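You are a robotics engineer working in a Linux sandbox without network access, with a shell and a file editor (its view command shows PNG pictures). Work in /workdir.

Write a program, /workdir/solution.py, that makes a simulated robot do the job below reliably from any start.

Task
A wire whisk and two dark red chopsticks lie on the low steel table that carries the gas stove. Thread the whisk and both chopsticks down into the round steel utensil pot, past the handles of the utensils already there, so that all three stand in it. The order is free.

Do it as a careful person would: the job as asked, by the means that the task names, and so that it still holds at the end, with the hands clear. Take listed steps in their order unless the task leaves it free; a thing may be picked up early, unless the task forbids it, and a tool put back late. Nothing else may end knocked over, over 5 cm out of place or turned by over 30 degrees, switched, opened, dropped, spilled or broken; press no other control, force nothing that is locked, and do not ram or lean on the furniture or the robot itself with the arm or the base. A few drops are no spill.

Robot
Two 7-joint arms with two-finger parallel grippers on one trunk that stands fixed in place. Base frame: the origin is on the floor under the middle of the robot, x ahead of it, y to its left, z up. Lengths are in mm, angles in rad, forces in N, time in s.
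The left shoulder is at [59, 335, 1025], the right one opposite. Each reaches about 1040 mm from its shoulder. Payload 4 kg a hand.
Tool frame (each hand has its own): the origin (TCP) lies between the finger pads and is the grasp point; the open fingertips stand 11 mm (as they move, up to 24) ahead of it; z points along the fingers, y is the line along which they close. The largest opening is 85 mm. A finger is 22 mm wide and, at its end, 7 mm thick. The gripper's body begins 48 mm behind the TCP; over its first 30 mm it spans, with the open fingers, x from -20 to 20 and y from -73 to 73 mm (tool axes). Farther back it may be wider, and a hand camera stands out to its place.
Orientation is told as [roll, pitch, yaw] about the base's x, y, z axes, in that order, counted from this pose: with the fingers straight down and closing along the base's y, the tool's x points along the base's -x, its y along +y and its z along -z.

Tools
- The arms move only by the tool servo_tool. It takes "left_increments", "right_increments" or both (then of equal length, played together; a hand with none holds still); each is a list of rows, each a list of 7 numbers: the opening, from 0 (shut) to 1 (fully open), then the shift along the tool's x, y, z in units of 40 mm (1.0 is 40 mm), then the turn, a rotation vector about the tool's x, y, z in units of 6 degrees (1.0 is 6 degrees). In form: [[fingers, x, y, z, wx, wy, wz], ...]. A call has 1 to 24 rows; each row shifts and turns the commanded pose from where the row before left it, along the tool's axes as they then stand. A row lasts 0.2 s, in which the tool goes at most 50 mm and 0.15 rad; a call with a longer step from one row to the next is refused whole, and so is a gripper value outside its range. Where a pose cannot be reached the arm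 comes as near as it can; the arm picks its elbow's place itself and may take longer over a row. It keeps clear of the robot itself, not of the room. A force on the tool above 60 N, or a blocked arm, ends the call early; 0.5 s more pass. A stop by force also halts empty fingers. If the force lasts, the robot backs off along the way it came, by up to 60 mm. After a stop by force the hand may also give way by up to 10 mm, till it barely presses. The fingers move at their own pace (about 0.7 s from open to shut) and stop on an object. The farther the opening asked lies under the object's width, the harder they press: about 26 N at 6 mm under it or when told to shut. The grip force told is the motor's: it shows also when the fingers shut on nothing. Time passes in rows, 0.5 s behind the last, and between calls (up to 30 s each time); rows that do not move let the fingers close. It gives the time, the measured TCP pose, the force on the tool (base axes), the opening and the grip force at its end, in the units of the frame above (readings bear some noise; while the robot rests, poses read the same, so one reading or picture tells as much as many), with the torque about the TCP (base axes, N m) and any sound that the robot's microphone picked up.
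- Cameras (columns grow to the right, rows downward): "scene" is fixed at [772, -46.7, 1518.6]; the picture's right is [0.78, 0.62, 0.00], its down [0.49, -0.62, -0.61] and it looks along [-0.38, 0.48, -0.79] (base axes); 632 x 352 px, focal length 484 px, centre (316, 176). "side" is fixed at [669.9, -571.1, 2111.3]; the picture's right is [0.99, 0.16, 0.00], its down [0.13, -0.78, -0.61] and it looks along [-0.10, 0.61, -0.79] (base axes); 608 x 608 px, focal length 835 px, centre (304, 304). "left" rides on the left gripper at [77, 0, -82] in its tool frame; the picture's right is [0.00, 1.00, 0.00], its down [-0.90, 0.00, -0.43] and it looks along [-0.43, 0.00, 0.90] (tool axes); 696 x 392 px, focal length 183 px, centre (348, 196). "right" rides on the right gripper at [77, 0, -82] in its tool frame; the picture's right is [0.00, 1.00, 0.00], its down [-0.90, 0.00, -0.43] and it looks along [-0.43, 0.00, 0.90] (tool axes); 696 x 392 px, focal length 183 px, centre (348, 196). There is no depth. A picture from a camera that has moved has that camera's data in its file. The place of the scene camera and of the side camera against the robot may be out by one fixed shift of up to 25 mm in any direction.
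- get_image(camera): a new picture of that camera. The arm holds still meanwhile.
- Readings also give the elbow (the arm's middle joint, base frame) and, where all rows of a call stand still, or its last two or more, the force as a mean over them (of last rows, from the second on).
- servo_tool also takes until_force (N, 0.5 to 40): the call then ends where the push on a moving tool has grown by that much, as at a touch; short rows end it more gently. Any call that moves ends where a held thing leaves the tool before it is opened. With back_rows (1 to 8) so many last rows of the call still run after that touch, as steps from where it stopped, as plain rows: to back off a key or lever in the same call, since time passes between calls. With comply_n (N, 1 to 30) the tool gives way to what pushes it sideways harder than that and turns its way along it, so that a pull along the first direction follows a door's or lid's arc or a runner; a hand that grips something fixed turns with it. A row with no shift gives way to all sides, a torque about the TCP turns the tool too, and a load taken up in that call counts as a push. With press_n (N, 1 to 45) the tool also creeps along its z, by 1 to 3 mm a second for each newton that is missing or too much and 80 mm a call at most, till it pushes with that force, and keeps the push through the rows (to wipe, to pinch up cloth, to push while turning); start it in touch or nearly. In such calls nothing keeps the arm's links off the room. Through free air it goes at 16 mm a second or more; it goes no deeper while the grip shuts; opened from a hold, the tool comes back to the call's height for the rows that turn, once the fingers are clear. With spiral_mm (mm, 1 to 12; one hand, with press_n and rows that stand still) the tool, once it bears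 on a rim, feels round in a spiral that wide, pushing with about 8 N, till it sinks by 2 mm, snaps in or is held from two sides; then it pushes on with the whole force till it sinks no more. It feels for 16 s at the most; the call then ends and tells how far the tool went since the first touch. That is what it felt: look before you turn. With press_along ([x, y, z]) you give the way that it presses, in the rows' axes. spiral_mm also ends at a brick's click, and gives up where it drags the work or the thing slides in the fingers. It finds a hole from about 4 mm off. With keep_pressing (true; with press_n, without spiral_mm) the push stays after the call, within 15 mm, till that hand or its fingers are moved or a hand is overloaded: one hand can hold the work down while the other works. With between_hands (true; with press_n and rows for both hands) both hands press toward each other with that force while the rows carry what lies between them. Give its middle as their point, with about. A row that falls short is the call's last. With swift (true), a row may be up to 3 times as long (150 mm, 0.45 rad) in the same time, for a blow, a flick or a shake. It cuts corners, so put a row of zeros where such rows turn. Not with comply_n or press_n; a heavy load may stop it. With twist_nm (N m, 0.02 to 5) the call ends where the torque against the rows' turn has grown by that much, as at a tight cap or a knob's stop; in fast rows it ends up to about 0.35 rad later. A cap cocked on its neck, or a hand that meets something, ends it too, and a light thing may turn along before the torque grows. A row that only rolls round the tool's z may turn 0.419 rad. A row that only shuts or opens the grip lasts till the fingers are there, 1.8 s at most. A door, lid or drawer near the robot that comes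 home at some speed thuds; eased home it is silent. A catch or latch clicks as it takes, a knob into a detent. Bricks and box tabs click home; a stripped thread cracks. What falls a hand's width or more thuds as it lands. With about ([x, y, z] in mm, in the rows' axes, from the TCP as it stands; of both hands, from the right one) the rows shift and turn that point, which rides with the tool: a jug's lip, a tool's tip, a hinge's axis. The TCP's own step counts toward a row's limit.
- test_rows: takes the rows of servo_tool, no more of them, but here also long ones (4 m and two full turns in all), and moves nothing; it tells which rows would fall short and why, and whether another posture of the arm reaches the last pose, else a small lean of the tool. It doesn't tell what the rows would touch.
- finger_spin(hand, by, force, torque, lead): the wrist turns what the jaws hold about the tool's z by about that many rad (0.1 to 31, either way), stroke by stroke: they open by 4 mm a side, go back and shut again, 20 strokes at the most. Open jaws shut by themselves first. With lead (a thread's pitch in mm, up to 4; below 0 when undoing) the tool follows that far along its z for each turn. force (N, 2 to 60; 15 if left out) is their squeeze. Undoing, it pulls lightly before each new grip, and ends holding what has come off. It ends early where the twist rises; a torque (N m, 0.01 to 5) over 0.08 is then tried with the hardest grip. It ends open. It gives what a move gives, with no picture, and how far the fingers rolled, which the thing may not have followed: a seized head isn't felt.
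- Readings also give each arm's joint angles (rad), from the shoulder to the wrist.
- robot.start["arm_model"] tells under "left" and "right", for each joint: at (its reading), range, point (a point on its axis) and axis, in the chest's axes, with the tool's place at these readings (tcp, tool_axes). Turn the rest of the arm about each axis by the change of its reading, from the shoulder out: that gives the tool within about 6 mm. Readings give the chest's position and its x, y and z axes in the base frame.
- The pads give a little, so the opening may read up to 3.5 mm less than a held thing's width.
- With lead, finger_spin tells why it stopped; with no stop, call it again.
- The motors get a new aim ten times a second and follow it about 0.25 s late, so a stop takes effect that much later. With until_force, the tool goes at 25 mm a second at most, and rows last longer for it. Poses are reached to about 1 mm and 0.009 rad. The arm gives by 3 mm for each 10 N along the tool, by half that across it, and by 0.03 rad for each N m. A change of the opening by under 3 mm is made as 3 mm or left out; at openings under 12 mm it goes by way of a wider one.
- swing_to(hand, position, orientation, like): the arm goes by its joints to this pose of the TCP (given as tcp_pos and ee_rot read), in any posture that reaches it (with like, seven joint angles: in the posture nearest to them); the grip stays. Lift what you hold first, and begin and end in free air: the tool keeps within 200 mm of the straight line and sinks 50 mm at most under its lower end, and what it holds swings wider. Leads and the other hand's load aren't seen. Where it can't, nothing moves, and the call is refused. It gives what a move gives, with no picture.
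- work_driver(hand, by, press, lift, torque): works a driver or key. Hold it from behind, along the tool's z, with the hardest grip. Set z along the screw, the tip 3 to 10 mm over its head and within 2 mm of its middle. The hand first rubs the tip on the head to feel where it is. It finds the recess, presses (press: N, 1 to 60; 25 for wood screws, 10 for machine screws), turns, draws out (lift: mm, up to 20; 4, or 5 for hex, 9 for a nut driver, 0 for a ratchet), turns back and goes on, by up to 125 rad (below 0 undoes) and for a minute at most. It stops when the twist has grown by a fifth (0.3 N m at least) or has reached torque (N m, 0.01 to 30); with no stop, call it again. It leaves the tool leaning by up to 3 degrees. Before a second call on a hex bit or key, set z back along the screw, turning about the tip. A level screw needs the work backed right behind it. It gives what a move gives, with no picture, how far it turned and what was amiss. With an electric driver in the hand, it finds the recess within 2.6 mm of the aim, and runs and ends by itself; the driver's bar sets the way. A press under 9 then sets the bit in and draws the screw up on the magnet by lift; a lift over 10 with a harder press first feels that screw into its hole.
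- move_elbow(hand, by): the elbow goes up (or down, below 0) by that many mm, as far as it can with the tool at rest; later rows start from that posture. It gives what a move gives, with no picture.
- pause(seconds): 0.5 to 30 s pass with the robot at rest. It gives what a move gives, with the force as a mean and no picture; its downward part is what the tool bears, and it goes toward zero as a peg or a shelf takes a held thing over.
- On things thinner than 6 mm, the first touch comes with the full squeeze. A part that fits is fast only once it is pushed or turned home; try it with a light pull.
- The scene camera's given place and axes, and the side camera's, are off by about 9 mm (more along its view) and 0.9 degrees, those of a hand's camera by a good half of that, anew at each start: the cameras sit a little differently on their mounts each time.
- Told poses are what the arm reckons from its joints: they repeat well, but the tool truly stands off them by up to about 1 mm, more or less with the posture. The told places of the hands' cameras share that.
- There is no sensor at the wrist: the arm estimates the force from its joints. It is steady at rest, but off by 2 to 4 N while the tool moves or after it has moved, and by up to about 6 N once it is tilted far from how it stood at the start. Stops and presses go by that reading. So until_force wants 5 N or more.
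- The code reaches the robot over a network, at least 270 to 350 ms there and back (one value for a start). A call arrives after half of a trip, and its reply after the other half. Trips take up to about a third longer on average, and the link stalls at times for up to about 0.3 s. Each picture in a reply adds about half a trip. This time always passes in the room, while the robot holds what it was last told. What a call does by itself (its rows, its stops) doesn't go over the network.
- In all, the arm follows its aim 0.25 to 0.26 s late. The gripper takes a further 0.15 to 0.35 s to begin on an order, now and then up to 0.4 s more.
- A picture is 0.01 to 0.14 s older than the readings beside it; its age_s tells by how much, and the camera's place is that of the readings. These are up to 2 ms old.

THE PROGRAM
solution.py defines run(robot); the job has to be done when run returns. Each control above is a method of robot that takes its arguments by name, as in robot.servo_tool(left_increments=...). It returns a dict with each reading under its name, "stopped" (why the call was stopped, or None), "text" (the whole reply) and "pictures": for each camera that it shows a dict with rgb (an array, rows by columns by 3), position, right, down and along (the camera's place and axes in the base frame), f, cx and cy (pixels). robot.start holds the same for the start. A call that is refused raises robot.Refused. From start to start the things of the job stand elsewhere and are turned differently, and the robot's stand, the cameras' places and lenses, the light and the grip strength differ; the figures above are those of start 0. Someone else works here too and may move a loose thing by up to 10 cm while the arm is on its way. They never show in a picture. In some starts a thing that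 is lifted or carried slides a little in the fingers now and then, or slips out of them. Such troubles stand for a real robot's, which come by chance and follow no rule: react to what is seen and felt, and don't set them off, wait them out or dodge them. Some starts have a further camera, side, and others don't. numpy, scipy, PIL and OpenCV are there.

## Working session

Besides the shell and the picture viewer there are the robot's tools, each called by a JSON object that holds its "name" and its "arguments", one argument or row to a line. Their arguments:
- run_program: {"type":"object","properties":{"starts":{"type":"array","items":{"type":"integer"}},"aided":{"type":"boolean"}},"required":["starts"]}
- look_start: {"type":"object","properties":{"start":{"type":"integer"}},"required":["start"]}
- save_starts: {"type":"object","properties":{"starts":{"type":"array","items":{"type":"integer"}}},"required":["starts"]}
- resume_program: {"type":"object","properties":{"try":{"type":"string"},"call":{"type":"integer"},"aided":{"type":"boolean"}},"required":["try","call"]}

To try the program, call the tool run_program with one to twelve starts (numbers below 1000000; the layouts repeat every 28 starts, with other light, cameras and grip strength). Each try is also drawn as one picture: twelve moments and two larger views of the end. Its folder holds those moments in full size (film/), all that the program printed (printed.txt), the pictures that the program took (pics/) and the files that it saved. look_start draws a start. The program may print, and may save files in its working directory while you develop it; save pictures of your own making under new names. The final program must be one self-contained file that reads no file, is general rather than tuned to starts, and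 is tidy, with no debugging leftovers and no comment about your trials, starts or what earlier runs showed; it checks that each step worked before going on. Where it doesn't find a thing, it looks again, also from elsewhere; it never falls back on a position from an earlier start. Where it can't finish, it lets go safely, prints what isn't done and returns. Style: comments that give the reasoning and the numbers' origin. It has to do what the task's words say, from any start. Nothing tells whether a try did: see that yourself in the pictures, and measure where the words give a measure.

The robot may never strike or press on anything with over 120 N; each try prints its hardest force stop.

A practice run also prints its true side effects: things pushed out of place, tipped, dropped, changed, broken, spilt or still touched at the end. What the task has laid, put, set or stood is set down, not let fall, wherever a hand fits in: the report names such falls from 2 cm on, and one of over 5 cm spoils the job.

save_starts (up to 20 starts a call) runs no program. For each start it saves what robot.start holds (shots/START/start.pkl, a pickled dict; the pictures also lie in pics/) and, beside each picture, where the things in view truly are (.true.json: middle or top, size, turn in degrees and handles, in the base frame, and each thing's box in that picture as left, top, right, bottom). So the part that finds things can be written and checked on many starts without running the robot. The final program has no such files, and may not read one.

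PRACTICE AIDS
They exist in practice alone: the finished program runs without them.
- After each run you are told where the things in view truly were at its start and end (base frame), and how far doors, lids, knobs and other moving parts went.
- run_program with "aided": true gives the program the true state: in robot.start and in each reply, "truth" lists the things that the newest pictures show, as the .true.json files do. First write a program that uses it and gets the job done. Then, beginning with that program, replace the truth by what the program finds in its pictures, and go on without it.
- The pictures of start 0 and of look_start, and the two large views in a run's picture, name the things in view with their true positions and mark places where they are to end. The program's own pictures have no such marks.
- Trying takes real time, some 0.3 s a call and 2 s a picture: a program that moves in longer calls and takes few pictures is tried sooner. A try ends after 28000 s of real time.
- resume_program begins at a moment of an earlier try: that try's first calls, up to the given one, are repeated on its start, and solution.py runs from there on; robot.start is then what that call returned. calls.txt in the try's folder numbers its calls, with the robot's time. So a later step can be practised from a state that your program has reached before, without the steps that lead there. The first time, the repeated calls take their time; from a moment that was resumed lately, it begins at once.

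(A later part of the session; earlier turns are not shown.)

```bash
cd /workdir && cat src/m5a_view.py src/m5b_room.py src/m5c_items.py
```

```text
# ---------------------------------------------------------------- pictures

def finger_mask(shape, width):
    """1 where a hand camera sees past its own fingers. Their outline was read from pictures,
    in px from the middle column, shut and open; it has 10 px to spare for the mount's error."""
    shut = np.array([(-5, 204), (32, 204), (52, 250), (115, 275), (260, 392), (-5, 392)])
    wide = np.array([(62, 222), (102, 222), (160, 285), (228, 295), (320, 392), (50, 392)])
    outline = shut + (wide - shut) * min(width / FULL_OPENING, 1)
    mask = np.ones(shape, np.float32)
    for side in (-1, 1):
        cv2.fillPoly(mask, [(outline * [side, 1] + [shape[1] / 2, 0]).astype(np.int32)], 0)
    mask[335:] = 0      # the palm
    return mask


class View:
    """A picture and where it was taken from; a hand's camera also has its tool's pose and opening."""

    def __init__(self, picture, tool=None, width=None):
        self.rgb = np.asarray(picture["rgb"], np.uint8)
        self.told = pose(axes(picture["along"], np.array(picture["right"])), picture["position"])
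        self.pose, self.tool = self.told, tool
        self.focal, self.centre = picture["f"], np.array([picture["cx"], picture["cy"]]) - 0.5
        shape = self.rgb.shape[:2]
        self.free = np.ones(shape, np.float32) if width is None else finger_mask(shape, width)
        # On the logarithm, an edge in the shade counts as much as one in the light.
        self.log = np.log(self.rgb.astype(np.float32) + 12)
        self.fields = {}

    def pixels(self, points):
        seen = local(self.pose, points)
        depth = np.where(seen[..., 2:] > 20, seen[..., 2:], np.nan)
        return np.nan_to_num(seen[..., :2] / depth * self.focal + self.centre, nan=-99)

    def sample(self, image, pixels):
        """An image's values between its pixels, zero outside it."""
        flat = pixels.reshape(-1, 2).astype(np.float32)
        block = np.r_[flat, np.zeros((-len(flat) % 1024, 2), np.float32)].reshape(-1, 1024, 2)
        values = cv2.remap(image, block, None, cv2.INTER_LINEAR)
        return values.reshape(-1, *image.shape[2:])[:len(flat)].reshape(pixels.shape[:-1] + image.shape[2:])

    def sees(self, points):
        return self.sample(self.free, self.pixels(points)) > 0.99

    def without(self, solids):
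        """A copy that leaves out what convex solids cover, each given by points on it."""
        cover = np.zeros(self.free.shape, np.uint8)
        for solid in solids:
            pixels = self.pixels(solid)
            pixels = pixels[(pixels != -99).all(1)].round().astype(np.int32)
            if len(pixels):
                cv2.fillConvexPoly(cover, cv2.convexHull(pixels), 1)
        view = copy.copy(self)
        view.free, view.fields = self.free * (cv2.dilate(cover, np.ones((5, 5))) == 0), {}
        return view

    def support(self, feature, points, directions, blur):
        """For each point, how clearly a feature runs through it in its direction (up to 1),
        and whether the view has the point at all."""
        if (feature, blur) not in self.fields:
            self.fields[feature, blur] = np.dstack(
                [cv2.GaussianBlur(feature(self.log), (0, 0), blur) * self.free[..., None], self.free])
        pixels = self.pixels(points)
        run = self.pixels(points + directions) - pixels
        angle = 2 * np.arctan2(run[..., 1], run[..., 0])
        field = self.sample(self.fields[feature, blur], pixels)
        return field[..., 0] * np.cos(angle) + field[..., 1] * np.sin(angle), field[..., 2]


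def edges(image):
    """Edges of a colour image as (cos, sin) of twice their direction, which makes dark-to-light
    and light-to-dark alike. The length tends to 1 for a step well over the grain."""
    smooth = cv2.GaussianBlur(image, (0, 0), 0.8)
    gx, gy = (cv2.Sobel(smooth, cv2.CV_32F, dx, 1 - dx, scale=1 / 8) for dx in (1, 0))
    field = np.dstack([(gy * gy - gx * gx).mean(2), (-2 * gx * gy).mean(2)])
    slope = np.sqrt((gx * gx + gy * gy).mean(2))[..., None]
    return field / (slope * (slope + 0.06) + 1e-6)


def red_lines(image):
    """Like edges, for thin red lines. The mix of the channels is zero on grey steel at any
    brightness and nearly so on wood; lacquer gives 0.6, and still 0.1 in a gleam."""
    red = cv2.GaussianBlur(image @ np.float32([1, -1.8, 0.8]), (0, 0), 1.8)
    xx, yy, xy = (cv2.Sobel(red, cv2.CV_32F, dx, 2 - dx, scale=1 / 4) for dx in (2, 0, 1))
    field = np.dstack([xx - yy, 2 * xy])
    return field / (np.linalg.norm(field, axis=2, keepdims=True) + 0.01)


class Pattern:
    """Where a feature shows on a shape: lines (from, to, weight) in the shape's own frame,
    cut into points. A weight under zero marks where the feature must not show."""

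    def __init__(self, feature, spacing, lines):
        points, directions, weights = [], [], []
        for a, b, weight in lines:
            span = np.subtract(b, a)
            n = int(np.linalg.norm(span) / spacing) + 1
            points += [a + span * (i + 0.5) / n for i in range(n)]
            directions += [unit(span)] * n
            weights += [weight] * n
        self.feature, self.points, self.directions = feature, np.array(points), np.array(directions)
        self.weights = np.array(weights) / np.maximum(weights, 0).sum()

    def score(self, views, frames, blur=1):
        """For a stack of poses, the mean support over the views that see each point."""
        points, directions = apply(frames, self.points), self.directions @ frames[:, :3, :3].transpose(0, 2, 1)
        total, count = np.sum([view.support(self.feature, points, directions, blur) for view in views], 0)
        return total / np.maximum(count, 1) @ self.weights

    def search(self, views, frame, low, high, cell, yaws):
        """Tries the shape on a frame's plane at all places from low to high and at all yaws;
        gives the best pose at each yaw and its score. The pictures are laid flat at a few
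        heights, so that each point of the pattern is one shifted copy of a flat picture."""
        reach = int(np.hypot(*self.points.T[:2]).max() / cell) + 1
        xs, ys = (np.arange(a - reach * cell, b + reach * cell, cell / 2) for a, b in zip(low, high))
        levels, fields = np.round(self.points[:, 2] / (4.5 * cell)), {}
        for level in set(levels):
            height = self.points[levels == level, 2].mean()
            grid = apply(frame, np.stack(np.broadcast_arrays(xs, ys[:, None], height), -1))
            total, count = 0, 0
            for view in views:
                seen = cv2.erode(view.sees(grid).astype(np.float32), np.ones((5, 5)))[..., None]
                total, count = total + self.feature(view.sample(view.log, view.pixels(grid))) * seen, count + seen
            field = cv2.GaussianBlur(total / np.maximum(count, 1), (0, 0), 1.5)[::2, ::2]
            fields[level] = field[..., 0] + 1j * field[..., 1]
        rows, columns = np.subtract(field.shape[:2], 2 * reach)
        frames, scores = [], []
        for yaw in yaws:
            cells = np.round(self.points @ turn(Z, yaw).T / cell).astype(int) + reach
            runs = self.directions @ turn(Z, yaw).T @ [1, -1j, 0]
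            score = sum(fields[level][j:j + rows, i:i + columns] * np.complex64(weight)
                        for (i, j, _), level, weight in zip(cells, levels, self.weights * runs ** 2)).real
            j, i = np.unravel_index(np.argmax(score), score.shape)
            frames.append(frame @ upright((xs[2 * (i + reach)], ys[2 * (j + reach)], 0), yaw))
            scores.append(score[j, i])
        return np.array(frames), np.array(scores)

    def fit(self, views, frame, spread, blurs=(2, 1, 0.6)):
        """The best pose near a frame, and its score. spread is the doubt in the frame's place (mm)
        and turn (degrees), along its own axes. Guesses are drawn in a cloud that follows the
        best of them and shrinks, while the pictures are sharpened."""
        mean, cloud = np.zeros(6), np.eye(6)
        for blur in np.repeat(blurs, 4):
            guesses = RNG.multivariate_normal(mean, cloud, 250)
            scores = self.score(views, frame @ small_moves(guesses * spread), blur)
            best = guesses[np.argsort(0.002 * (guesses ** 2).sum(1) - scores)[:25]]
            cloud = np.cov(best.T) + 0.15 * cloud
            mean = best.mean(0)
        frames = frame @ small_moves(mean[None] * spread)
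        return frames[0], self.score(views, frames)[0]


def small_moves(steps):
    """A stack of poses from shifts (mm) and rotation vectors (degrees)."""
    moves = np.tile(np.eye(4), (len(steps), 1, 1))
    moves[:, :3, 3], moves[:, :3, :3] = steps[:, :3], Rotation.from_rotvec(np.radians(steps[:, 3:])).as_matrix()
    return moves


# The open pads' edges in the tool frame, read from pictures: inner face, then the side that
# faces the camera.
PADS = Pattern(edges, 3, [(np.multiply(a, (1, side, 1)), np.multiply(b, (1, side, 1)), weight)
                          for side in (-1, 1) for a, b, weight in [
    ((-10.5, 42.6, -26.4), (-10.5, 42.6, 8), 1), ((-9.5, 42.6, 9), (9.5, 42.6, 9), 1),
    ((10.5, 44.4, -26.4), (10.5, 44.4, 9), 1), ((10.5, 49.4, -26.4), (10.5, 49.4, 9), 1),
    ((10.5, 43.6, 9), (10.5, 49.4, 9), 2), ((10.5, 43.6, -26.4), (10.5, 49.4, -26.4), 2)]])


def pads_in_camera(views):
    """The point between the open pads in the camera's frame, as seen and as told.
    In the median of the views only the fingers stay sharp."""
    still = copy.copy(views[0])
    still.log, still.free = np.median([view.log for view in views], 0), np.ones_like(still.free)
    still.pose, still.fields = np.linalg.inv(still.tool) @ still.told, {}
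    seen, _ = max((PADS.fit([still], pose(), (4, 4, 5, 0.4, 0.4, 0.4), (4, 2, 1, 0.6)) for _ in range(4)),
                  key=lambda fit: fit[1])
    middle = PADS.points.mean(0)
    return local(still.pose, apply(seen, middle)), local(still.pose, middle)


def mount_error(views):
    """How a hand camera really sits against its told place, as a pose in its own frame. The arm's
    poses are good to 1 mm, so the right mount is the one under which the open fingers show where
    they are, and the rays to features shared by two pictures meet."""
    sift, features = cv2.SIFT_create(contrastThreshold=0.015, enable_precise_upscale=True), []
    for view in views:
        spots, looks = sift.detectAndCompute(cv2.cvtColor(view.rgb, cv2.COLOR_RGB2GRAY), view.free.astype(np.uint8))
        if len(spots) > 10:
            rays = np.c_[(np.array([spot.pt for spot in spots]) - view.centre) / view.focal, np.ones(len(spots))]
            features.append((view, rays, np.sqrt(looks / (looks.sum(1, keepdims=True) + 1e-9))))
    pads_seen, pads_told = pads_in_camera(views)

    def mount(x):
        rotation = Rotation.from_rotvec(x * 0.01).as_matrix()       # x in usual errors
        return pose(rotation, pads_told - rotation @ pads_seen)

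    def misses(x, a, b, rays_a, rays_b):
        between = np.linalg.inv(a.told @ mount(x)) @ b.told @ mount(x)
        essential = np.cross(np.eye(3), unit(between[:3, 3])) @ between[:3, :3]
        line_a, line_b = rays_b @ essential.T, rays_a @ essential
        return a.focal * (rays_a * line_a).sum(1) / np.sqrt((line_a[:, :2] ** 2 + line_b[:, :2] ** 2).sum(1))

    x, pairs = np.zeros(3), []
    for (a, rays_a, looks_a), (b, rays_b, looks_b) in itertools.combinations(features, 2):
        found = [(m.queryIdx, m.trainIdx) for m, runner_up in cv2.BFMatcher().knnMatch(looks_a, looks_b, k=2)
                 if m.distance < 0.8 * runner_up.distance]
        if found and np.linalg.norm(a.told[:3, 3] - b.told[:3, 3]) > 30:
            rays = rays_a[[i for i, _ in found]], rays_b[[j for _, j in found]]
            near = abs(misses(x, a, b, *rays)) < 8
            pairs.append((a, b, rays[0][near], rays[1][near]))
    for scale in (2, 0.7, 0.3):         # px; gleams move between views and must not count
        x = optimize.least_squares(lambda x: np.concatenate([misses(x, *pair) for pair in pairs] + [0.3 * x]),
                                   x, loss="cauchy", f_scale=scale).x
    return mount(x)


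# ---------------------------------------------------------------- finding the furniture

TABLE_HEIGHT = 680      # over the floor; only the first, rough search relies on it

# Edges that show clearly in pictures, in each shape's own frame.
BAY = Pattern(edges, 40, [(a, b, 1) for a, b in [
    ((-30, -6, 117), (650, -6, 117)), ((0, -50, 116), (650, -50, 116)),     # worktop: side, seam
    ((-30, -5, 78), (600, -5, 78)), ((-32, -450, 117), (-32, -6, 117)),     # lower side, front
    ((-1, -450, 116), (-1, -6, 116)),                                       # front seam
    ((0, 3, 0), (650, 3, 0)), ((680, 3, 0), (680, 400, 0)),                 # table: side, back
    ((2, 3, 5), (2, 600, 5)), ((15, 3, 4), (15, 375, 4)),                   # lip
    ((55, 367, 149), (460, 367, 149)), ((40, 375, 38), (460, 375, 38)),     # stove: side
    ((51, 370, 154), (51, 800, 154)), ((462, 370, 154), (462, 500, 154))]])  # front, back
BLOCK_CORNERS = np.array([[(x, y, z) for x, z in BLOCK_OUTLINE] for y in (-BLOCK_HALF, BLOCK_HALF)])
BLOCK = Pattern(edges, 15, [(*BLOCK_CORNERS[:, i], 1) for i in range(3)]
                + [(*side[i:i + 2], 1) for side in BLOCK_CORNERS for i in range(3)])
RIM = np.array([turn(Z, angle) @ [POT_RADIUS - 2, 0, POT_RIM] for angle in range(0, 361, 10)])
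POT = Pattern(edges, 15, [(a, b, 1) for a, b in zip(RIM, RIM[1:])] + [(a, b, 0.5) for a, b, _ in HANDLES])


def rough_bay(views):
    """The bay's pose to about 15 mm, from all places and headings in front of the robot."""
    frames, scores = BAY.search(views, pose(place=Z * TABLE_HEIGHT), (0, -1000), (1000, 700), 8,
                                np.arange(-90, 90, 1.5))
    return frames[np.argmax(scores)], scores.max()


def find_in_bay(views, bay, pattern):
    """The pose of the block or the pot, and its score."""
    frames, scores = pattern.search(views, bay, (50, 40), (640, 340), 5, range(0, 360, 5))
    return pattern.fit(views, frames[np.argmax(scores)], (4, 4, 0, 0, 0, 4))


# ---------------------------------------------------------------- finding the items

def lengthwise(item, stations, share, beside, weight):
    """Lines along an item, at a share of its radius plus some mm to the side (along y)."""
    points = item.at(stations) + np.outer(item.radius(stations) * share + beside, Y)
    return [(a, b, weight) for a, b in zip(points, points[1:])]


def crosswise(item, s, weight):
    return [(item.at(s) - Y * item.radius(s), item.at(s) + Y * item.radius(s), weight)]


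def lying_pattern(kind):
    """A chopstick is a red line that goes no farther. The whisk is filled with edges that run
    along it, its handle's gleams and its wires, and has bare table round it."""
    item = Item.lying(kind, np.zeros(2), 0, 0)
    if kind == "chopstick":
        return Pattern(red_lines, 4, [line for stations, weight in (([0, 220], 1), ([-12, -1], -1), ([221, 232], -1))
                                      for line in lengthwise(item, stations, 0, 0, weight)])
    handle, wires = [16, 116], [140, 176, 216, 237, 262, 280]
    lines = crosswise(item, 13, 2) + crosswise(item, 124, 2) + crosswise(item, 284, 2)
    for side in (-1, 1):
        lines += lengthwise(item, handle, side * 0.9, 0, 1) + lengthwise(item, handle, side * 0.3, 0, 0.5)
        lines += lengthwise(item, wires, side * 0.9, 0, 1) + lengthwise(item, wires, side * 0.4, 0, 0.5)
        lines += lengthwise(item, handle, side, side * 12, -0.7) + lengthwise(item, wires, side, side * 7, -1)
        lines += lengthwise(item, [-12, 8], 0, side * 7, -1) + lengthwise(item, [292, 310], 0, side * 10, -1)
    return Pattern(edges, 8, lines)


LYING = {kind: lying_pattern(kind) for kind in PROFILES}


def box_points(low, high):
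    return np.stack(np.meshgrid(*np.linspace(low, high, 12).T), -1).reshape(-1, 3)


def ball_points(balls):
    return np.concatenate([balls[:, :3] + way * balls[:, 3:] for way in np.r_[np.eye(3), -np.eye(3)]])


def solids(world):
    """What stands round the bay's bare table, and the slit at its side."""
    window = (-100, -250, 0), (700, 600, 200)
    boxes = [np.clip(box, *window) for box in FURNITURE if box[0][2] < 200] + [((0, -20, 0), (680, 5, 0))]
    return ([apply(world.bay, box_points(*box)) for box in boxes]
            + [apply(world.block, BLOCK_CORNERS.reshape(-1, 3)), apply(world.pot, np.r_[RIM, RIM * [1, 1, 0]])]
            + [apply(world.pot, ball_points(np.array([(*a, r), (*b, r)]))) for a, b, r in HANDLES + HEADS])


def item_at(kind, frame):
    return Item.lying(kind, np.zeros(2), 0, 0).moved(frame)
```

```bash
cd /workdir && cat src/m6_job.py dev/aided.py dev/rec.py dev/data.py build_aided.sh dev/off.py dev/lg.py; ls runs
```

```text
# ---------------------------------------------------------------- the job

# Views of the bay in its frame: the camera's place, the point in the picture's middle, and the
# heading of the picture's top. The fingers hide the lower part of a picture, so the point lies
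# at the near edge of what is wanted. The turns between them also show how the camera is mounted.
BAY_VIEWS = [((190, 80, 330), (190, 40, 0), 90),
             ((150, 190, 330), (70, 190, 0), 0),
             ((200, 240, 380), (200, 290, 0), -90)]
WIDE_VIEWS = [((-20, 130, 380), (150, 150, 0), 10),
              ((340, 230, 430), (330, 240, 0), 20),
              ((300, 330, 480), (330, 330, 0), -50)]


def viewing(place, target, up):
    """The tool pose that puts the camera at a place and the target in its picture's middle."""
    along = unit(np.subtract(target, place))
    return pose(axes(along, np.cross(along, up)), place) @ np.linalg.inv(CAMERA)


class Job:
    def __init__(self, robot):
        self.body = Body(robot)
        self.eyes = Eyes(robot)
        self.world = None
        self.busy = None        # the hand that is out over the table

    def rise(self, hand, height=1220):
        """Straight up from the start, where a hand may hang right beside the wok's handle."""
        tool = self.body.tool(hand)
        self.body.line(hand, shifted(tool, Z * max(height - tool[2, 3], 0)), step=40)

    def park(self, hand):
        """High up before its own shoulder and off to the side, out of the other arm's way."""
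        shoulder = self.body.arms[hand].shoulder
        side = np.sign(shoulder[1])
        self.body.go(hand, [pose(turn(Z, 180 + side * heading) @ TOOL_DOWN,
                                 shoulder + turn(Z, side * heading) @ [reach, 0, 170])
                            for heading in (20, 35, 50) for reach in (380, 450)])

    def use(self, hand):
        if self.busy == other(hand):
            self.park(self.busy)
        self.busy = hand

    def view(self, hand, place, target, heading):
        """A picture from about this place, or None where the arm can't get to it."""
        self.use(hand)
        options = list(itertools.product((0, -15, 15, -35, 35), ((0, 0, 0), (-40, 0, 20), (-90, 0, 40))))
        goals = [self.world.bay @ viewing(np.add(place, off), target, turn(Z, heading + twist) @ X)
                 for twist, off in options]
        try:
            self.body.go(hand, goals, [abs(twist) / 20 + off[2] / 15 for twist, off in options])
        except Setback:
            return None
        return self.eyes.look(hand)

    def nearer_hand(self):
        middle = apply(self.world.bay, (200, 170, 300))
        return min(HANDS, key=lambda hand: np.linalg.norm(self.body.arms[hand].shoulder - middle))

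    def find_room(self):
        for hand in HANDS:
            self.rise(hand)
        self.world = self.body.world = self.eyes.rough_world()
        first = other(self.nearer_hand())
        self.busy = other(first)
        for hand in (first, other(first)):
            self.body.fingers(hand, FULL_OPENING)
            self.eyes.calibrate(hand, [self.view(hand, *view) for view in WIDE_VIEWS + BAY_VIEWS])
            self.eyes.refine(self.world)

    def survey(self):
        hand = self.busy or self.nearer_hand()
        self.body.fingers(hand, FULL_OPENING)
        self.world.lying = self.eyes.lying(self.world, [self.view(hand, *view) for view in BAY_VIEWS[::-1]])

    def come_to(self, hand, q, item, opening):
        """Travels to the start of the way in and looks again from there. Gives the shift
        from where the item was thought to lie to where it lies."""
        self.use(hand)
        self.body.fingers(hand, FULL_OPENING if False else opening)
        self.body.travel(hand, q)
        seen = self.eyes.recheck(self.world, self.eyes.look(hand), item)
        if seen is None:
            raise Setback("the %s is no longer where it was" % item.kind)
        return pose(axes(Z, seen.along), seen.middle) @ np.linalg.inv(pose(axes(Z, item.along), item.middle))

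    def reach_down(self, hand, tool, touch):
        """Along the fingers to a pose at the table. The table's height is known to about
        2 mm only, so for a thin thing the fingertips feel for it and ease off by 1 mm."""
        body, ahead = self.body, tool[:3, 2]
        body.line(hand, shifted(tool, -APPROACH * ahead))
        if body.feel(hand, shifted(tool, -8 * ahead), 8, step=15) > 3:
            raise Setback("something is in the way down")
        if not touch:
            body.feel(hand, tool, 5)
            return
        left = body.feel(hand, shifted(tool, 7 * ahead), 5, expected=10, step=2)
        if not 1 < left < 12:
            raise Setback("the table is not where it was seen")
        body.line(hand, shifted(body.tool(hand), Z * touch))

    def nudge(self, item, hand, q, tool, push):
        shift = self.come_to(hand, q, item, 0.0)
        tool, push = shift @ tool, shift[:3, :3] @ push
        self.reach_down(hand, tool, 1.3 if item.kind == "chopstick" else 0)
        self.body.feel(hand, shifted(self.body.tool(hand), push), 8, step=4)
        now = self.body.tool(hand)
        self.body.line(hand, shifted(now, -APPROACH * now[:3, 2]))

    def pick(self, item, hand, q, tool, in_hand):
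        body = self.body
        tool = self.come_to(hand, q, item, OPENINGS[item.kind]) @ tool
        self.reach_down(hand, tool, 0.8 if item.kind == "chopstick" else 0)
        body.fingers(hand, 0.0)
        low, high = (30, 58) if item.kind == "whisk" else (1.5, 8)
        if not low < body.width(hand) < high:
            raise Setback("the fingers shut to %.1f mm on the %s" % (body.width(hand), item.kind))
        now = body.tool(hand)
        body.held[hand] = in_hand.moved(np.linalg.inv(now) @ tool)
        self.world.lying.remove(item)
        if body.line(hand, shifted(now, -APPROACH * now[:3, 2]), step=15) or body.lost(hand):
            raise Setback("the %s slipped out" % item.kind)

    def measure(self, hand):
        """Looks at what the hand holds; tells how far its lower end has strayed."""
        before = self.body.held[hand]
        seen = self.eyes.in_hand(self.body, hand)
        if seen is None:
            raise Setback("the %s is not in the hand" % before.kind)
        self.body.held[hand] = seen
        return np.linalg.norm(seen.ends[0] - before.ends[0])

    def hover(self, hand, slot):
        """Brings the held item onto a slot's axis, over the rim; gives the tool pose that stands
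        it in the slot, or None."""
        body = self.body
        for _ in range(4):
            plan = plan_setting(body, hand, body.held[hand], slot, body.joints(hand))
            if plan is None:
                return None
            body.travel(hand, plan[1])
            if self.measure(hand) < 4:
                break
        return plan[2]

    def set_in(self, hand):
        body, world = self.body, self.world
        up = world.pot[:3, :3] @ SLOT_AXIS
        self.measure(hand)
        for slot in SLOTS[body.held[hand].kind]:
            tool = self.hover(hand, slot)
            if tool is None:
                continue
            over = shifted(tool, up * HOVER)
            body.line(hand, over)
            left = body.feel(hand, shifted(tool, -12 * up), 5, expected=20)
            print("left", left)
            if body.lost(hand):
                raise Setback("it slipped out over the pot")
            self.measure(hand)
            if left < 24:
                break
            body.line(hand, over)
        else:
            raise Setback("no slot in the pot is free")
        body.line(hand, shifted(body.tool(hand), up))
        item, body.held[hand] = body.held[hand], None
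        body.fingers(hand, OPENINGS[item.kind])
        now = body.tool(hand)
        body.line(hand, shifted(now, -60 * now[:3, 2]), step=10)
        if item.kind == "whisk":
            world.standing.append(((20, 45, 200), (38, 55, 255), 35))
        else:
            world.standing.append(((-22, 45, 150), (-8, 62, 200), 15))

    def step(self):
        items = sorted(self.world.lying, key=lambda item: item.kind != "whisk")
        for group in (items[:1], items[1:]) if items[0].kind == "whisk" else (items,):
            for item in group:
                plan = plan_pick(self.body, item)
                if plan:
                    self.pick(item, *plan)
                    self.set_in(plan[0])
                    return True
            for item in group:
                plan = plan_nudge(self.body, item)
                if plan:
                    self.nudge(item, *plan)
                    return True
        return False

    def recover(self):
        body, hand = self.body, self.busy
        item, body.held[hand] = body.held[hand], None
        now = body.tool(hand)
        if now[2, 3] < self.world.table + 70:
            if body.opening[hand] == 0 and body.width(hand) > 1.5:
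                body.fingers(hand, body.width(hand) + 15)
            body.line(hand, shifted(now, -APPROACH * now[:3, 2]))

    def run(self):
        self.find_room()
        for _ in range(12):
            try:
                self.survey()
                if not self.world.lying or not self.step():
                    break
            except Setback as setback:
                print("Setback:", setback)
                self.recover()
        self.park(self.busy)


KIND={'whisk':'whisk','red lacquer chopstick':'chopstick'}
class Eyes:
    def __init__(s,robot): s.robot=robot
    def look(s,cam): return s.robot.get_image(camera=cam)
    def rough_world(s):
        T=list(s.robot.start['truth'])
        for h in HANDS+('scene',): T+=s.look(h)['truth']
        wok=[t for t in T if t['name']=='black wok'][0]
        bay=upright([0,0,680],round((wok['yaw']+132)/15)*15); bay[:2,3]=np.array(wok['centre'][:2])-bay[:2,:2]@[212,486]
        bay[:2,3]=bay[:2,:2]@(np.round(bay[:2,:2].T@bay[:2,3]/50)*50)
        s.bay=bay
        return World(bay,bay@upright([345,135,0],0),bay@upright([435,265,0],0))
    def calibrate(s,h,pics): print('views',h,[p is not None for p in pics])
    def refine(s,w): pass
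    def items(s,T):
        out={}
        for t in T:
            k=KIND.get(t['name'])
            if k and t['foot_top_z'][1]<760: out[tuple(t['centre'])]=Item.lying(k,np.array(t['centre']),np.radians(t['yaw']+(0 if k=='whisk' else 180)),680)
        return list(out.values())
    def show(s,T):
        for t in {tuple(t['centre']):t for t in T if t['name'] in KIND}.values(): print('   truth',t['name'][:5],local(s.bay,t['centre']).round().tolist(),t['yaw'],t['tilt'],t['foot_top_z'])
    def lying(s,w,pics):
        T=sum([p['truth'] for p in pics if p],[]); s.show(T)
        return s.items([p for p in pics if p][-1]['truth']+sum([[t for t in p['truth'] if 'centre' in t and all(np.linalg.norm(np.subtract(t['centre'],u.get('centre',0)))>3 for u in [p for p in pics if p][-1]['truth'])] for p in pics if p],[]))
    def recheck(s,w,pic,item):
        for it in s.items(pic['truth']):
            if it.kind==item.kind and abs(it.ends-item.ends).max()<10: return it
    def in_hand(s,body,hand):
        T=s.look(hand)['truth']; tool=body.tool(hand); old=body.held[hand]
        it=old.moved(tool)
        if not [t for t in T if KIND.get(t['name'])==it.kind and np.linalg.norm(t['centre']-it.middle)<70]:
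            T=sum([s.look(c)['truth'] for c in ('scene',)+(('side',) if 'side' in s.robot.start['pictures'] else ())],[])
        T=sorted([t for t in T if KIND.get(t['name'])==it.kind],key=lambda t:np.linalg.norm(t['centre']-it.middle))
        if not T: print('   in hand: not seen'); return old if not body.lost(hand) else None
        t=T[0]; c=local(tool,t['centre'])
        if np.linalg.norm(c-old.middle)>70: print('   in hand: gone',t); return None
        if it.kind=='whisk': a=unit(c-local(tool,t['handles'][0]))
        else:
            dz=min((t['foot_top_z'][1]-t['foot_top_z'][0]-5)/218,1)
            grip=old.at(old.length/2+(np.array([0,0,21])-old.middle)@old.along)
            a=unit(grip-c)
        new=Item(it.kind,c-a*it.length/2,c+a*it.length/2)
        f=lambda x:'pitch %.1f yaw %.1f tip %s'%(np.degrees(np.arcsin(-x.along[2])),np.degrees(np.arcsin(-x.along[1])),x.ends[0].round().tolist())
        print('   in hand #%d'%len(s.robot.log),f(new),'dc',(c-old.middle).round().astype(int).tolist(),'w',body.width(hand))
        return new


import pickle, time, traceback
class Rec:
    def __init__(s,r):
        s.r=r; s.start=r.start; s.Refused=r.Refused; s.log=[('start',{},r.start)]
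    def __getattr__(s,name):
        f=getattr(s.r,name)
        def call(**kw):
            rep=f(**kw); s.log.append((name,kw,rep))
            if name!='get_image':
                h=kw.get('hand') or ('left' if 'left_increments' in kw else 'right')
                if VERBOSE or (rep.get('stopped') and 'as much as was asked' not in rep['stopped']):
                    print('  #%d'%(len(s.log)-1),name[:5],h[0],'t%.0f'%rep['t'],np.round(rep[h+'_tcp_pos'],1).tolist(),'F',np.round(rep[h+'_force']).astype(int).tolist(),'w',rep[h+'_width'],kw.get('until_force',''),(rep.get('stopped') or '')[:90], ('dq %.2f'%abs(np.array(rep[h+'_joint angles'])-kw['like']).max()) if 'like' in kw else '')
            return rep
        return call
VERBOSE=False
def traced(cls,names):
    for n in names:
        def wrap(f,n=n):
            def g(self,*a,**k):
                print('>',n,*[x if isinstance(x,str) else (x.kind[:2],local(self.world.bay,x.ends)[:,:2].round().astype(int).tolist()) for x in a[:2] if isinstance(x,(str,Item))],'#%d'%len(self.body.robot.log))
                return f(self,*a,**k)
            return g
        setattr(cls,n,wrap(getattr(cls,n)))
traced(Job,['pick','nudge','recover'])
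def run(robot):
    import sys
    sys.stdout=open('trace.txt','w',buffering=1)
    r=Rec(robot)
    try: Job(r).run()
    except Exception: traceback.print_exc(); print(traceback.format_exc())
    finally: pickle.dump(r.log,open('log.pkl','wb'))
from off import *
from lg import *
import os
G=load_src(['m1_geom.py','m2_world.py','m3_motion.py','m4_plan.py','m5a_view.py']+[m for m in ['m5b_room.py','m5c_items.py'] if os.path.exists('/workdir/src/'+m)]); globals().update(G)
RUNS=['009_start1','011_start2','011_start3','011_start4','012_start3','012_start5','012_start6','012_start8','012_start11','012_start13','012_start17']
def views(run):
    L=load(run); out=[]; last=L[0][2]
    for i,(n,kw,rep) in enumerate(L):
        if 'left_tcp_pos' in rep: last=rep
        for c,p in rep.get('pictures',{}).items():
            v=View(p,None,last[c+'_width'] if c in HANDS else None); v.cam=c; v.i=i; v.truth=rep.get('truth'); v.reading=last
            if c in HANDS:
                v.width=last[c+'_width']; v.tool=pose(Rotation.from_euler('xyz',last[c+'_ee_rot']).as_matrix()@TOOL_DOWN,last[c+'_tcp_pos'])
            out.append(v)
    return out
def world(run): return true_world(G,truth(int(run.split('start')[1])))
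def calibrated(run,redo=False):
    V=views(run); f=f'/workdir/v/mount_{run}.pkl'
    if redo or not os.path.exists(f):
        pickle.dump({h:mount_error([v for v in V if v.cam==h and v.width>84 and v.i>2][:7]) for h in HANDS},open(f,'wb'))
    M=pickle.load(open(f,'rb'))
    for v in V:
        if v.cam in M: v.pose=v.told@M[v.cam]
    return V,M
def fm(M): return np.degrees(Rotation.from_matrix(M[:3,:3]).as_rotvec()).round(2).tolist(),M[:3,3].round(1).tolist()
def overlay(v,W,items=(),gamma=0.75,scale=1,mask=False):
    im=(255*(cv2.cvtColor(v.rgb,cv2.COLOR_RGB2BGR)/255.)**gamma).astype(np.uint8)
    if mask: im[v.free==0]=im[v.free==0]//2+np.array([60,0,60],np.uint8)
    im=cv2.resize(im,None,fx=scale,fy=scale,interpolation=cv2.INTER_CUBIC)
    def dots(P,c):
        for p in v.pixels(P):
            if 0<=p[0]<v.rgb.shape[1] and 0<=p[1]<v.rgb.shape[0]: cv2.circle(im,tuple(int(round((x+.5)*scale-.5)) for x in p),0 if scale<2 else 1,c,-1)
    if W is not None:
        for E,F,c in ((BAY,W.bay,(0,255,0)),(BLOCK,W.block,(255,255,0)),(POT,W.pot,(0,255,255))):
            dots(apply(F,E.points),c)
    for it in items: dots(it.ends,(255,0,255))
    cv2.putText(im,'%s %d'%(v.cam,getattr(v,'i',0)),(5,15),0,.5,(0,0,255))
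    return im
KIND={'whisk':'whisk','red lacquer chopstick':'chopstick'}
def true_items(T,up=False):
    out={}
    for t in T:
        k=KIND.get(t['name'])
        if k and t['foot_top_z'][1]<760: out[tuple(t['centre'])]=Item.lying(k,np.array(t['centre']),np.radians(t['yaw']+(0 if k=='whisk' else 180)),680)
    res=[]
    for it in out.values():
        if all(r.kind!=it.kind or np.linalg.norm(r.middle-it.middle)>3 for r in res): res.append(it)
    return res
def surveys(run):
    """groups of three consecutive open-hand views"""
    V,M=calibrated(run); out=[]; cur=[]
    for v in V:
        if v.cam in HANDS and v.width>80 and v.i>8:
            if cur and cur[-1].cam!=v.cam: out.append(cur); cur=[]
            cur.append(v)
        elif v.cam in HANDS and cur: out.append(cur); cur=[]
    if cur: out.append(cur)
    return [g[-3:] for g in out]
def err(A,B,at=(0,0,0)):
    E=np.linalg.inv(A)@B
    return '(%5.1f %5.1f %5.1f |%5.1f)'%(*(apply(E,at)-at),np.degrees(np.arctan2(E[1,0],E[0,0])))
YOFF=0
def held(run):
    """(view, true item in base frame, lower end first)"""
    V,M=calibrated(run); out=[]; L=load(run)
    for v in V:
        if v.cam not in HANDS or not (3<v.width<8 or 30<v.width<55) or v.i<30: continue
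        kind='whisk' if v.width>20 else 'chopstick'
        T=[t for t in v.truth if KIND.get(t['name'])==kind]
        for j in (1,2):
            if v.i+j<len(L) and L[v.i+j][0]=='get_image': T+=[t for t in L[v.i+j][2]['truth'] if KIND.get(t['name'])==kind]
        T=[t for t in T if np.linalg.norm(local(v.tool,t['centre'])-[55,0,40])<80]
        if not T: continue
        t=min(T,key=lambda t:abs(local(v.tool,t['centre'])[1])); c=np.array(t['centre'])
        if kind=='whisk':
            j=max(j for j in range(v.i) if L[j][0]=='servo_tool' and v.cam+'_increments' in L[j][1] and L[j][1][v.cam+'_increments'][0]==[0.0]*7)
            Rg=Rotation.from_euler('xyz',L[j][2][v.cam+'_ee_rot']).as_matrix()@TOOL_DOWN
            B=axes(c-t['handles'][0],v.tool[:3,:3]@Rg.T@Z)   # x: up, z: along
            hp=np.array(t['handles'][0]); c=c-7.3*B[:,0]+YOFF*B[:,1]
        a=unit(c-t['handles'][0]) if kind=='whisk' else unit(apply(v.tool,[-7,0,20.5])-c)
        l=PROFILES[kind][0][-1]
        out.append((v,Item(kind,c-a*l/2,c+a*l/2)))
    return out
cd /workdir; cat src/m1_geom.py src/m2_world.py src/m3_motion.py src/m4_plan.py dev/aided.py src/m6_job.py dev/rec.py > solution.py
import sys,pickle,json,glob,time
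import numpy as np
def load_src(mods):
    g={}
    exec(compile(''.join(open('/workdir/src/'+m).read() for m in mods),'sol','exec'),g); return g
def truth(s):
    T={}
    for k in {s%28,s%28+28}:
        for f in glob.glob(f'/workdir/shots/{k}/pics/*.true.json'):
            for t in json.load(open(f))['things']: T[(t['name'],tuple(t.get('centre',t.get('top'))))]=t
    return list(T.values())
class Fake:
    def __init__(s,n): s.start=pickle.load(open(f'/workdir/shots/{n}/start.pkl','rb'))
def true_world(g,T):
    wok=[t for t in T if t['name']=='black wok'][0]; lid=[t for t in T if t['name']=='glass wok lid']
    yaw=round((wok['yaw']+132)/15)*15
    bay=g['upright']([0,0,680],yaw); bay[:2,3]=np.array(wok['centre'][:2])-bay[:2,:2]@[212,486]
    bay[:2,3]=bay[:2,:2]@(np.round(bay[:2,:2].T@bay[:2,3]/50)*50)
    W=g['World'](bay,bay@g['upright']([345,135,0],0),bay@g['upright']([435,265,0],0))
    for t in T:
        k={'whisk':'whisk','red lacquer chopstick':'chopstick'}.get(t['name'])
        if k: W.lying.append(g['Item'].lying(k,np.array(t['centre']),np.radians(t['yaw']+(0 if k=='whisk' else 180)),680))
    return W
import pickle,numpy as np,cv2,sys
def load(run): return pickle.load(open(f'/workdir/runs/{run}/log.pkl','rb'))
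def pic(L,i): return list(L[i][2]['pictures'].values())[0]
def bgr(p,gamma=0.75): return (255*(cv2.cvtColor(p['rgb'],cv2.COLOR_RGB2BGR)/255.)**gamma).astype(np.uint8)
def grid(ims,cols,out='/workdir/v/a.png'):
    H=max(i.shape[0] for i in ims); W=max(i.shape[1] for i in ims)
    ims=[cv2.copyMakeBorder(i,0,H-i.shape[0],0,W-i.shape[1],0) for i in ims]
    while len(ims)%cols: ims.append(np.zeros_like(ims[0]))
    cv2.imwrite(out,np.vstack([np.hstack(ims[i:i+cols]) for i in range(0,len(ims),cols)]))
003_start1
004_start1
005_start1
006_start1
007_start1
008_start1
008_start12
009_start1
010_start1
011_start2
011_start3
011_start4
012_start0
012_start11
012_start13
012_start17
012_start3
012_start5
012_start6
012_start8
```

```bash
cd /workdir && cat dev/t_hw.py dev/t_hw2.py dev/t_i.py dev/t_t2.py dev/t_fine.py; cat runs/012_start5/trace.txt | head -60
```

```text
from data import *
R,sf,wire=map(float,sys.argv[1:4])
def held_pattern(item):
    L=[]
    for side in (-1,1):
        L+=lengthwise(item,[30,sf-10],0,side*R,1)
        if wire: L+=lengthwise(item,[132,176],side*.85,0,wire)+lengthwise(item,[132,176],side*.85,side*3,-wire)
        L+=lengthwise(item,[sf-2,sf+8],0,side*R,-1)
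    top=item.at(sf)-Z*6.5
    L+=[(top-4*Y,top+4*Y,2)]
    return Pattern(edges,2,L)
def desc(x): return np.array([np.degrees(np.arcsin(-x.along[2])),np.degrees(np.arcsin(-x.along[1])),*x.ends[0]])
if __name__=='__main__':
  rows=[]
  for run in RUNS[1:]:
    W=world(run)
    for v,t in held(run):
        if t.kind!='whisk' or (local(W.pot,t.ends[0])[2]<140 and np.linalg.norm(local(W.pot,t.ends[0])[:2])<70): continue
        t=t.moved(np.linalg.inv(v.tool))
        g=t.at(200); a=unit(t.along*[1,0,1]); F=pose(np.column_stack([-a,Y,np.cross(-a,Y)]),g*[1,0,1])
        it=Item('whisk',[200,0,0],[-89,0,0]); P=held_pattern(it)
        r=[P.fit([v],v.tool@F,(5,1.5,4,0,4,4),(4,2,1,.6)) for _ in range(3)]
        f,s=max(r,key=lambda a:a[1]); got=it.moved(np.linalg.inv(v.tool)@f)
        d=desc(got)-desc(t); rows.append(d)
        if len(sys.argv)>4: print(run,v.i,desc(t).round(0),d.round(1),np.round([a[1] for a in r],2),'grip',got.at(200).round(),t.at(200).round(),v.width)
  print(sys.argv[1:],np.median(rows,0).round(1),np.std(rows,0).round(1))
import sys; sys.argv[1:]=['10.3','127','0']
from t_hw import *
ims=[]
for run,i in (('012_start13',91),('011_start2',83),('012_start3',112),('012_start17',72)):
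    v,t=[(v,t) for v,t in held(run) if v.i==i][0]; t=t.moved(np.linalg.inv(v.tool))
    g=t.at(200); a=unit(t.along*[1,0,1]); F=pose(np.column_stack([-a,Y,np.cross(-a,Y)]),g*[1,0,1])
    it=Item('whisk',[200,0,0],[-89,0,0]); P=held_pattern(it)
    f,s=P.fit([v],v.tool@F,(5,1.5,4,0,4,4),(4,2,1,.6))
    im=overlay(v,None,scale=3)
    for fr,c in ((v.tool@F,(0,0,255)),(f,(0,255,0))):
        for p in v.pixels(apply(fr,P.points)): cv2.circle(im,tuple(np.round((p+.5)*3-.5).astype(int).tolist()),2,c,-1)
    ims.append(im[:700,874:1214])
grid(ims,4)
from data import *
def cmp(it,T):
    T=[t for t in T if t.kind==it.kind]
    if not T: return 'FALSE'
    t=min(T,key=lambda t:np.linalg.norm(t.middle-it.middle)); d=it.middle-t.middle
    if np.linalg.norm(d)>40: return 'FALSE'
    a=np.degrees(np.arcsin(np.cross(t.along,it.along)[2]))*np.sign(t.along@it.along)
    return 'al %5.1f lat %5.1f ang %5.1f%s'%(d@t.along,np.cross(t.along,d)[2],a,' flip' if t.along@it.along<0 and t.kind=='whisk' else '')
if __name__=='__main__':
  for run in sys.argv[1:] or RUNS:
    W=world(run); W.lying=[]
    for S in surveys(run)[1:]:
        t0=time.time(); T=true_items(sum([v.truth for v in S],[])); vs=[v.without(solids(W)[-6:]) for v in S]
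        out=[]
        for kind,n in (('chopstick',3),('whisk',1)):
            P=LYING[kind]
            if kind=='whisk': vs=[v.without(solids(W)) for v in vs]
            for k in range(n):
                F,sc=P.search(vs,W.bay,(20,5),(600,375),4 if kind=='whisk' else 3,np.arange(0,360,4) if kind=='whisk' else np.arange(0,180,1.5))
                f,s=P.fit(vs,F[np.argmax(sc)],(5,2,0,0,0,1.5)); it=item_at(kind,f)
                out.append('%s %.2f/%.2f %s'%(kind[:2],sc.max(),s,cmp(it,T)))
                if s<.2: break
                vs=[v.without([ball_points(it.balls()+[0,0,0,2])]) for v in vs]
        print(run[4:],S[0].i,len(S),''.join(sorted(t.kind[0] for t in T)),' | '.join(out).replace('  ',' '),flush=True)
from data import *
def widths(vs,it,spans):
    out=[]
    y=np.arange(-9,9.1,.5)
    for v in vs:
        row=[]
        for a,b in spans:
            g=it.at(np.arange(a,b,1.5))[None]+y[:,None,None]*unit(np.cross(Z,it.along))
            seen=v.sees(g).all(0)
            if seen.mean()<.5: row.append([np.nan]*4); continue
            L=v.sample(v.rgb.astype(np.float32),v.pixels(g))[:,seen]
            bg=np.linspace(L[:3].mean(0),L[-3:].mean(0),len(y))
            d=(1-L/bg).mean(1)
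            r=[]
            for p in (d[:,1], d[:,1]-d[:,0], np.linalg.norm(d,axis=1), 2*d[:,1]-d[:,0]):
                p=np.maximum(p,0); r.append(np.clip((p/p.max()-.4)/.2,0,1).sum()*.5)
            row.append(r)
        out.append(row)
    return np.array(out)
rows=[]
for run in RUNS[1:]:
    W=world(run); V,M=calibrated(run)
    groups=[('S',S) for S in surveys(run)[1:]]+[('P',[v]) for v in V if v.cam in HANDS and (abs(v.width-20)<2 or v.width<1)]
    for tag,S in groups:
        vs=[v.without(solids(W)[-6:]) for v in S]
        for t in true_items(sum([v.truth for v in S],[])):
            if t.kind=='whisk': continue
            if tag=='P' and np.linalg.norm(t.at(200)-S[0].tool[:3,3])>135: continue
            F=pose(axes(Z,t.along),t.middle*[1,1,0]+[0,0,680])
            f,s1=LYING['chopstick'].fit(vs,F,(0,2,0,0,0,1)); it=item_at('chopstick',f)
            w=widths(vs,it,((5,70),(150,215)))
            r=np.nanmean(w[:,1]-w[:,0],0)
            rows.append((tag=='P',*r))
            if not r.min()>.3 or tag=='P': print(run,tag,S[0].i,r.round(1),np.nanmean(w,0)[:,3].round(1))
R=np.array(rows)
for k in (0,1):
    r=R[R[:,0]==k][:,1:]; print(len(r)); print(np.nanpercentile(r,[0,5,50,95,100],axis=0).round(2))
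from data import *
for run in sys.argv[1:] or RUNS:
    V,M=calibrated(run); W=world(run)
    S=[v for v in V if v.cam in HANDS and v.width>80 and v.i>8]
    h=S[0].cam; n1=next(i for i,v in enumerate(S) if v.cam!=h); A=S[:n1]; B=S[n1:n1+6]
    out=run
    for name,vs in (('first',A),('both',A+B)):
        t=time.time()
        F,sc=BAY.search(vs,W.bay@upright([13,-22,0],0),(-48,-48),(48,48),4,np.arange(-3,3.1,.5))
        bay,s0=BAY.fit(vs,F[np.argmax(sc)],(3,3,3,0,0,.4))
        blk,s1=find_in_bay(vs,bay,BLOCK); pot,s2=find_in_bay(vs,bay,POT)
        print(run,name,len(vs),err(W.bay,bay,(200,180,0)),'%.2f'%s0,err(W.block,blk),'%.2f'%s1,err(W.pot,pot),'%.2f'%s2,'%.1fs'%(time.time()-t),flush=True)
views right [True, True, False, True, True, True]
views left [True, True, True, True, True, True]
   truth whisk [180.0, 230.0, 27.0] 0.0 0 [680.0, 733.0]
   truth red l [130.0, 50.0, 3.0] 0.0 0 [680.0, 686.0]
   truth red l [145.0, 318.0, 3.0] -166.0 0 [680.0, 686.0]
> pick ('wh', [[36, 230], [324, 230]]) left #73
   in hand #87 pitch -5.5 yaw -3.1 tip [186.0, -5.0, -15.0] dc [-1, 3, -5] w 41.6
   in hand #93 pitch -5.7 yaw -2.6 tip [186.0, -3.0, -15.0] dc [0, 1, 1] w 41.6
left 12.764223082600878
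   in hand #97 pitch -5.7 yaw -3.2 tip [186.0, -3.0, -15.0] dc [0, 1, 0] w 41.6
   truth whisk [437.0, 299.0, 139.0] 23.0 61 [680.0, 958.0]
   truth red l [130.0, 50.0, 3.0] 0.0 0 [680.0, 686.0]
   truth red l [145.0, 318.0, 3.0] -166.0 0 [680.0, 686.0]
> pick ('ch', [[38, 291], [252, 345]]) left #115
   in hand #129 pitch 39.4 yaw -1.2 tip [141.0, -3.0, 149.0] dc [1, -1, 0] w 6.0
   in hand #133 pitch 39.0 yaw 0.2 tip [143.0, 2.0, 148.0] dc [1, 2, 0] w 6.0
   in hand #137 pitch 39.2 yaw 0.2 tip [141.0, 2.0, 147.0] dc [-2, 0, -1] w 6.0
left 11.465094105571012
   in hand #141 pitch 38.9 yaw 0.3 tip [142.0, 2.0, 147.0] dc [1, 0, 0] w 6.0
   truth whisk [437.0, 299.0, 139.0] 23.0 61 [680.0, 958.0]
   truth red l [130.0, 50.0, 3.0] 0.0 0 [680.0, 686.0]
   truth red l [412.0, 291.0, 102.0] 66.0 71 [684.0, 879.0]
> nudge ('ch', [[240, 50], [20, 50]]) right #157
   truth whisk [437.0, 299.0, 139.0] 23.0 61 [680.0, 958.0]
   truth red l [132.0, 81.0, 3.0] -11.0 0 [680.0, 686.0]
   truth red l [412.0, 291.0, 102.0] 66.0 71 [684.0, 879.0]
> pick ('ch', [[240, 60], [24, 102]]) left #185
   in hand #200 pitch 28.5 yaw 0.7 tip [163.0, 2.0, 117.0] dc [2, 1, -1] w 6.0
   in hand #205 pitch 28.7 yaw 0.5 tip [162.0, 2.0, 118.0] dc [0, 0, 0] w 6.0
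left 12.550579017180578
   in hand #209 pitch 29.1 yaw 0.8 tip [162.0, 3.0, 118.0] dc [0, 0, 0] w 6.0
   truth whisk [437.0, 299.0, 139.0] 23.0 61 [680.0, 958.0]
   truth red l [416.0, 288.0, 101.0] -118.0 63 [684.0, 879.0]
   truth red l [411.0, 293.0, 103.0] 64.0 68 [684.0, 882.0]
```

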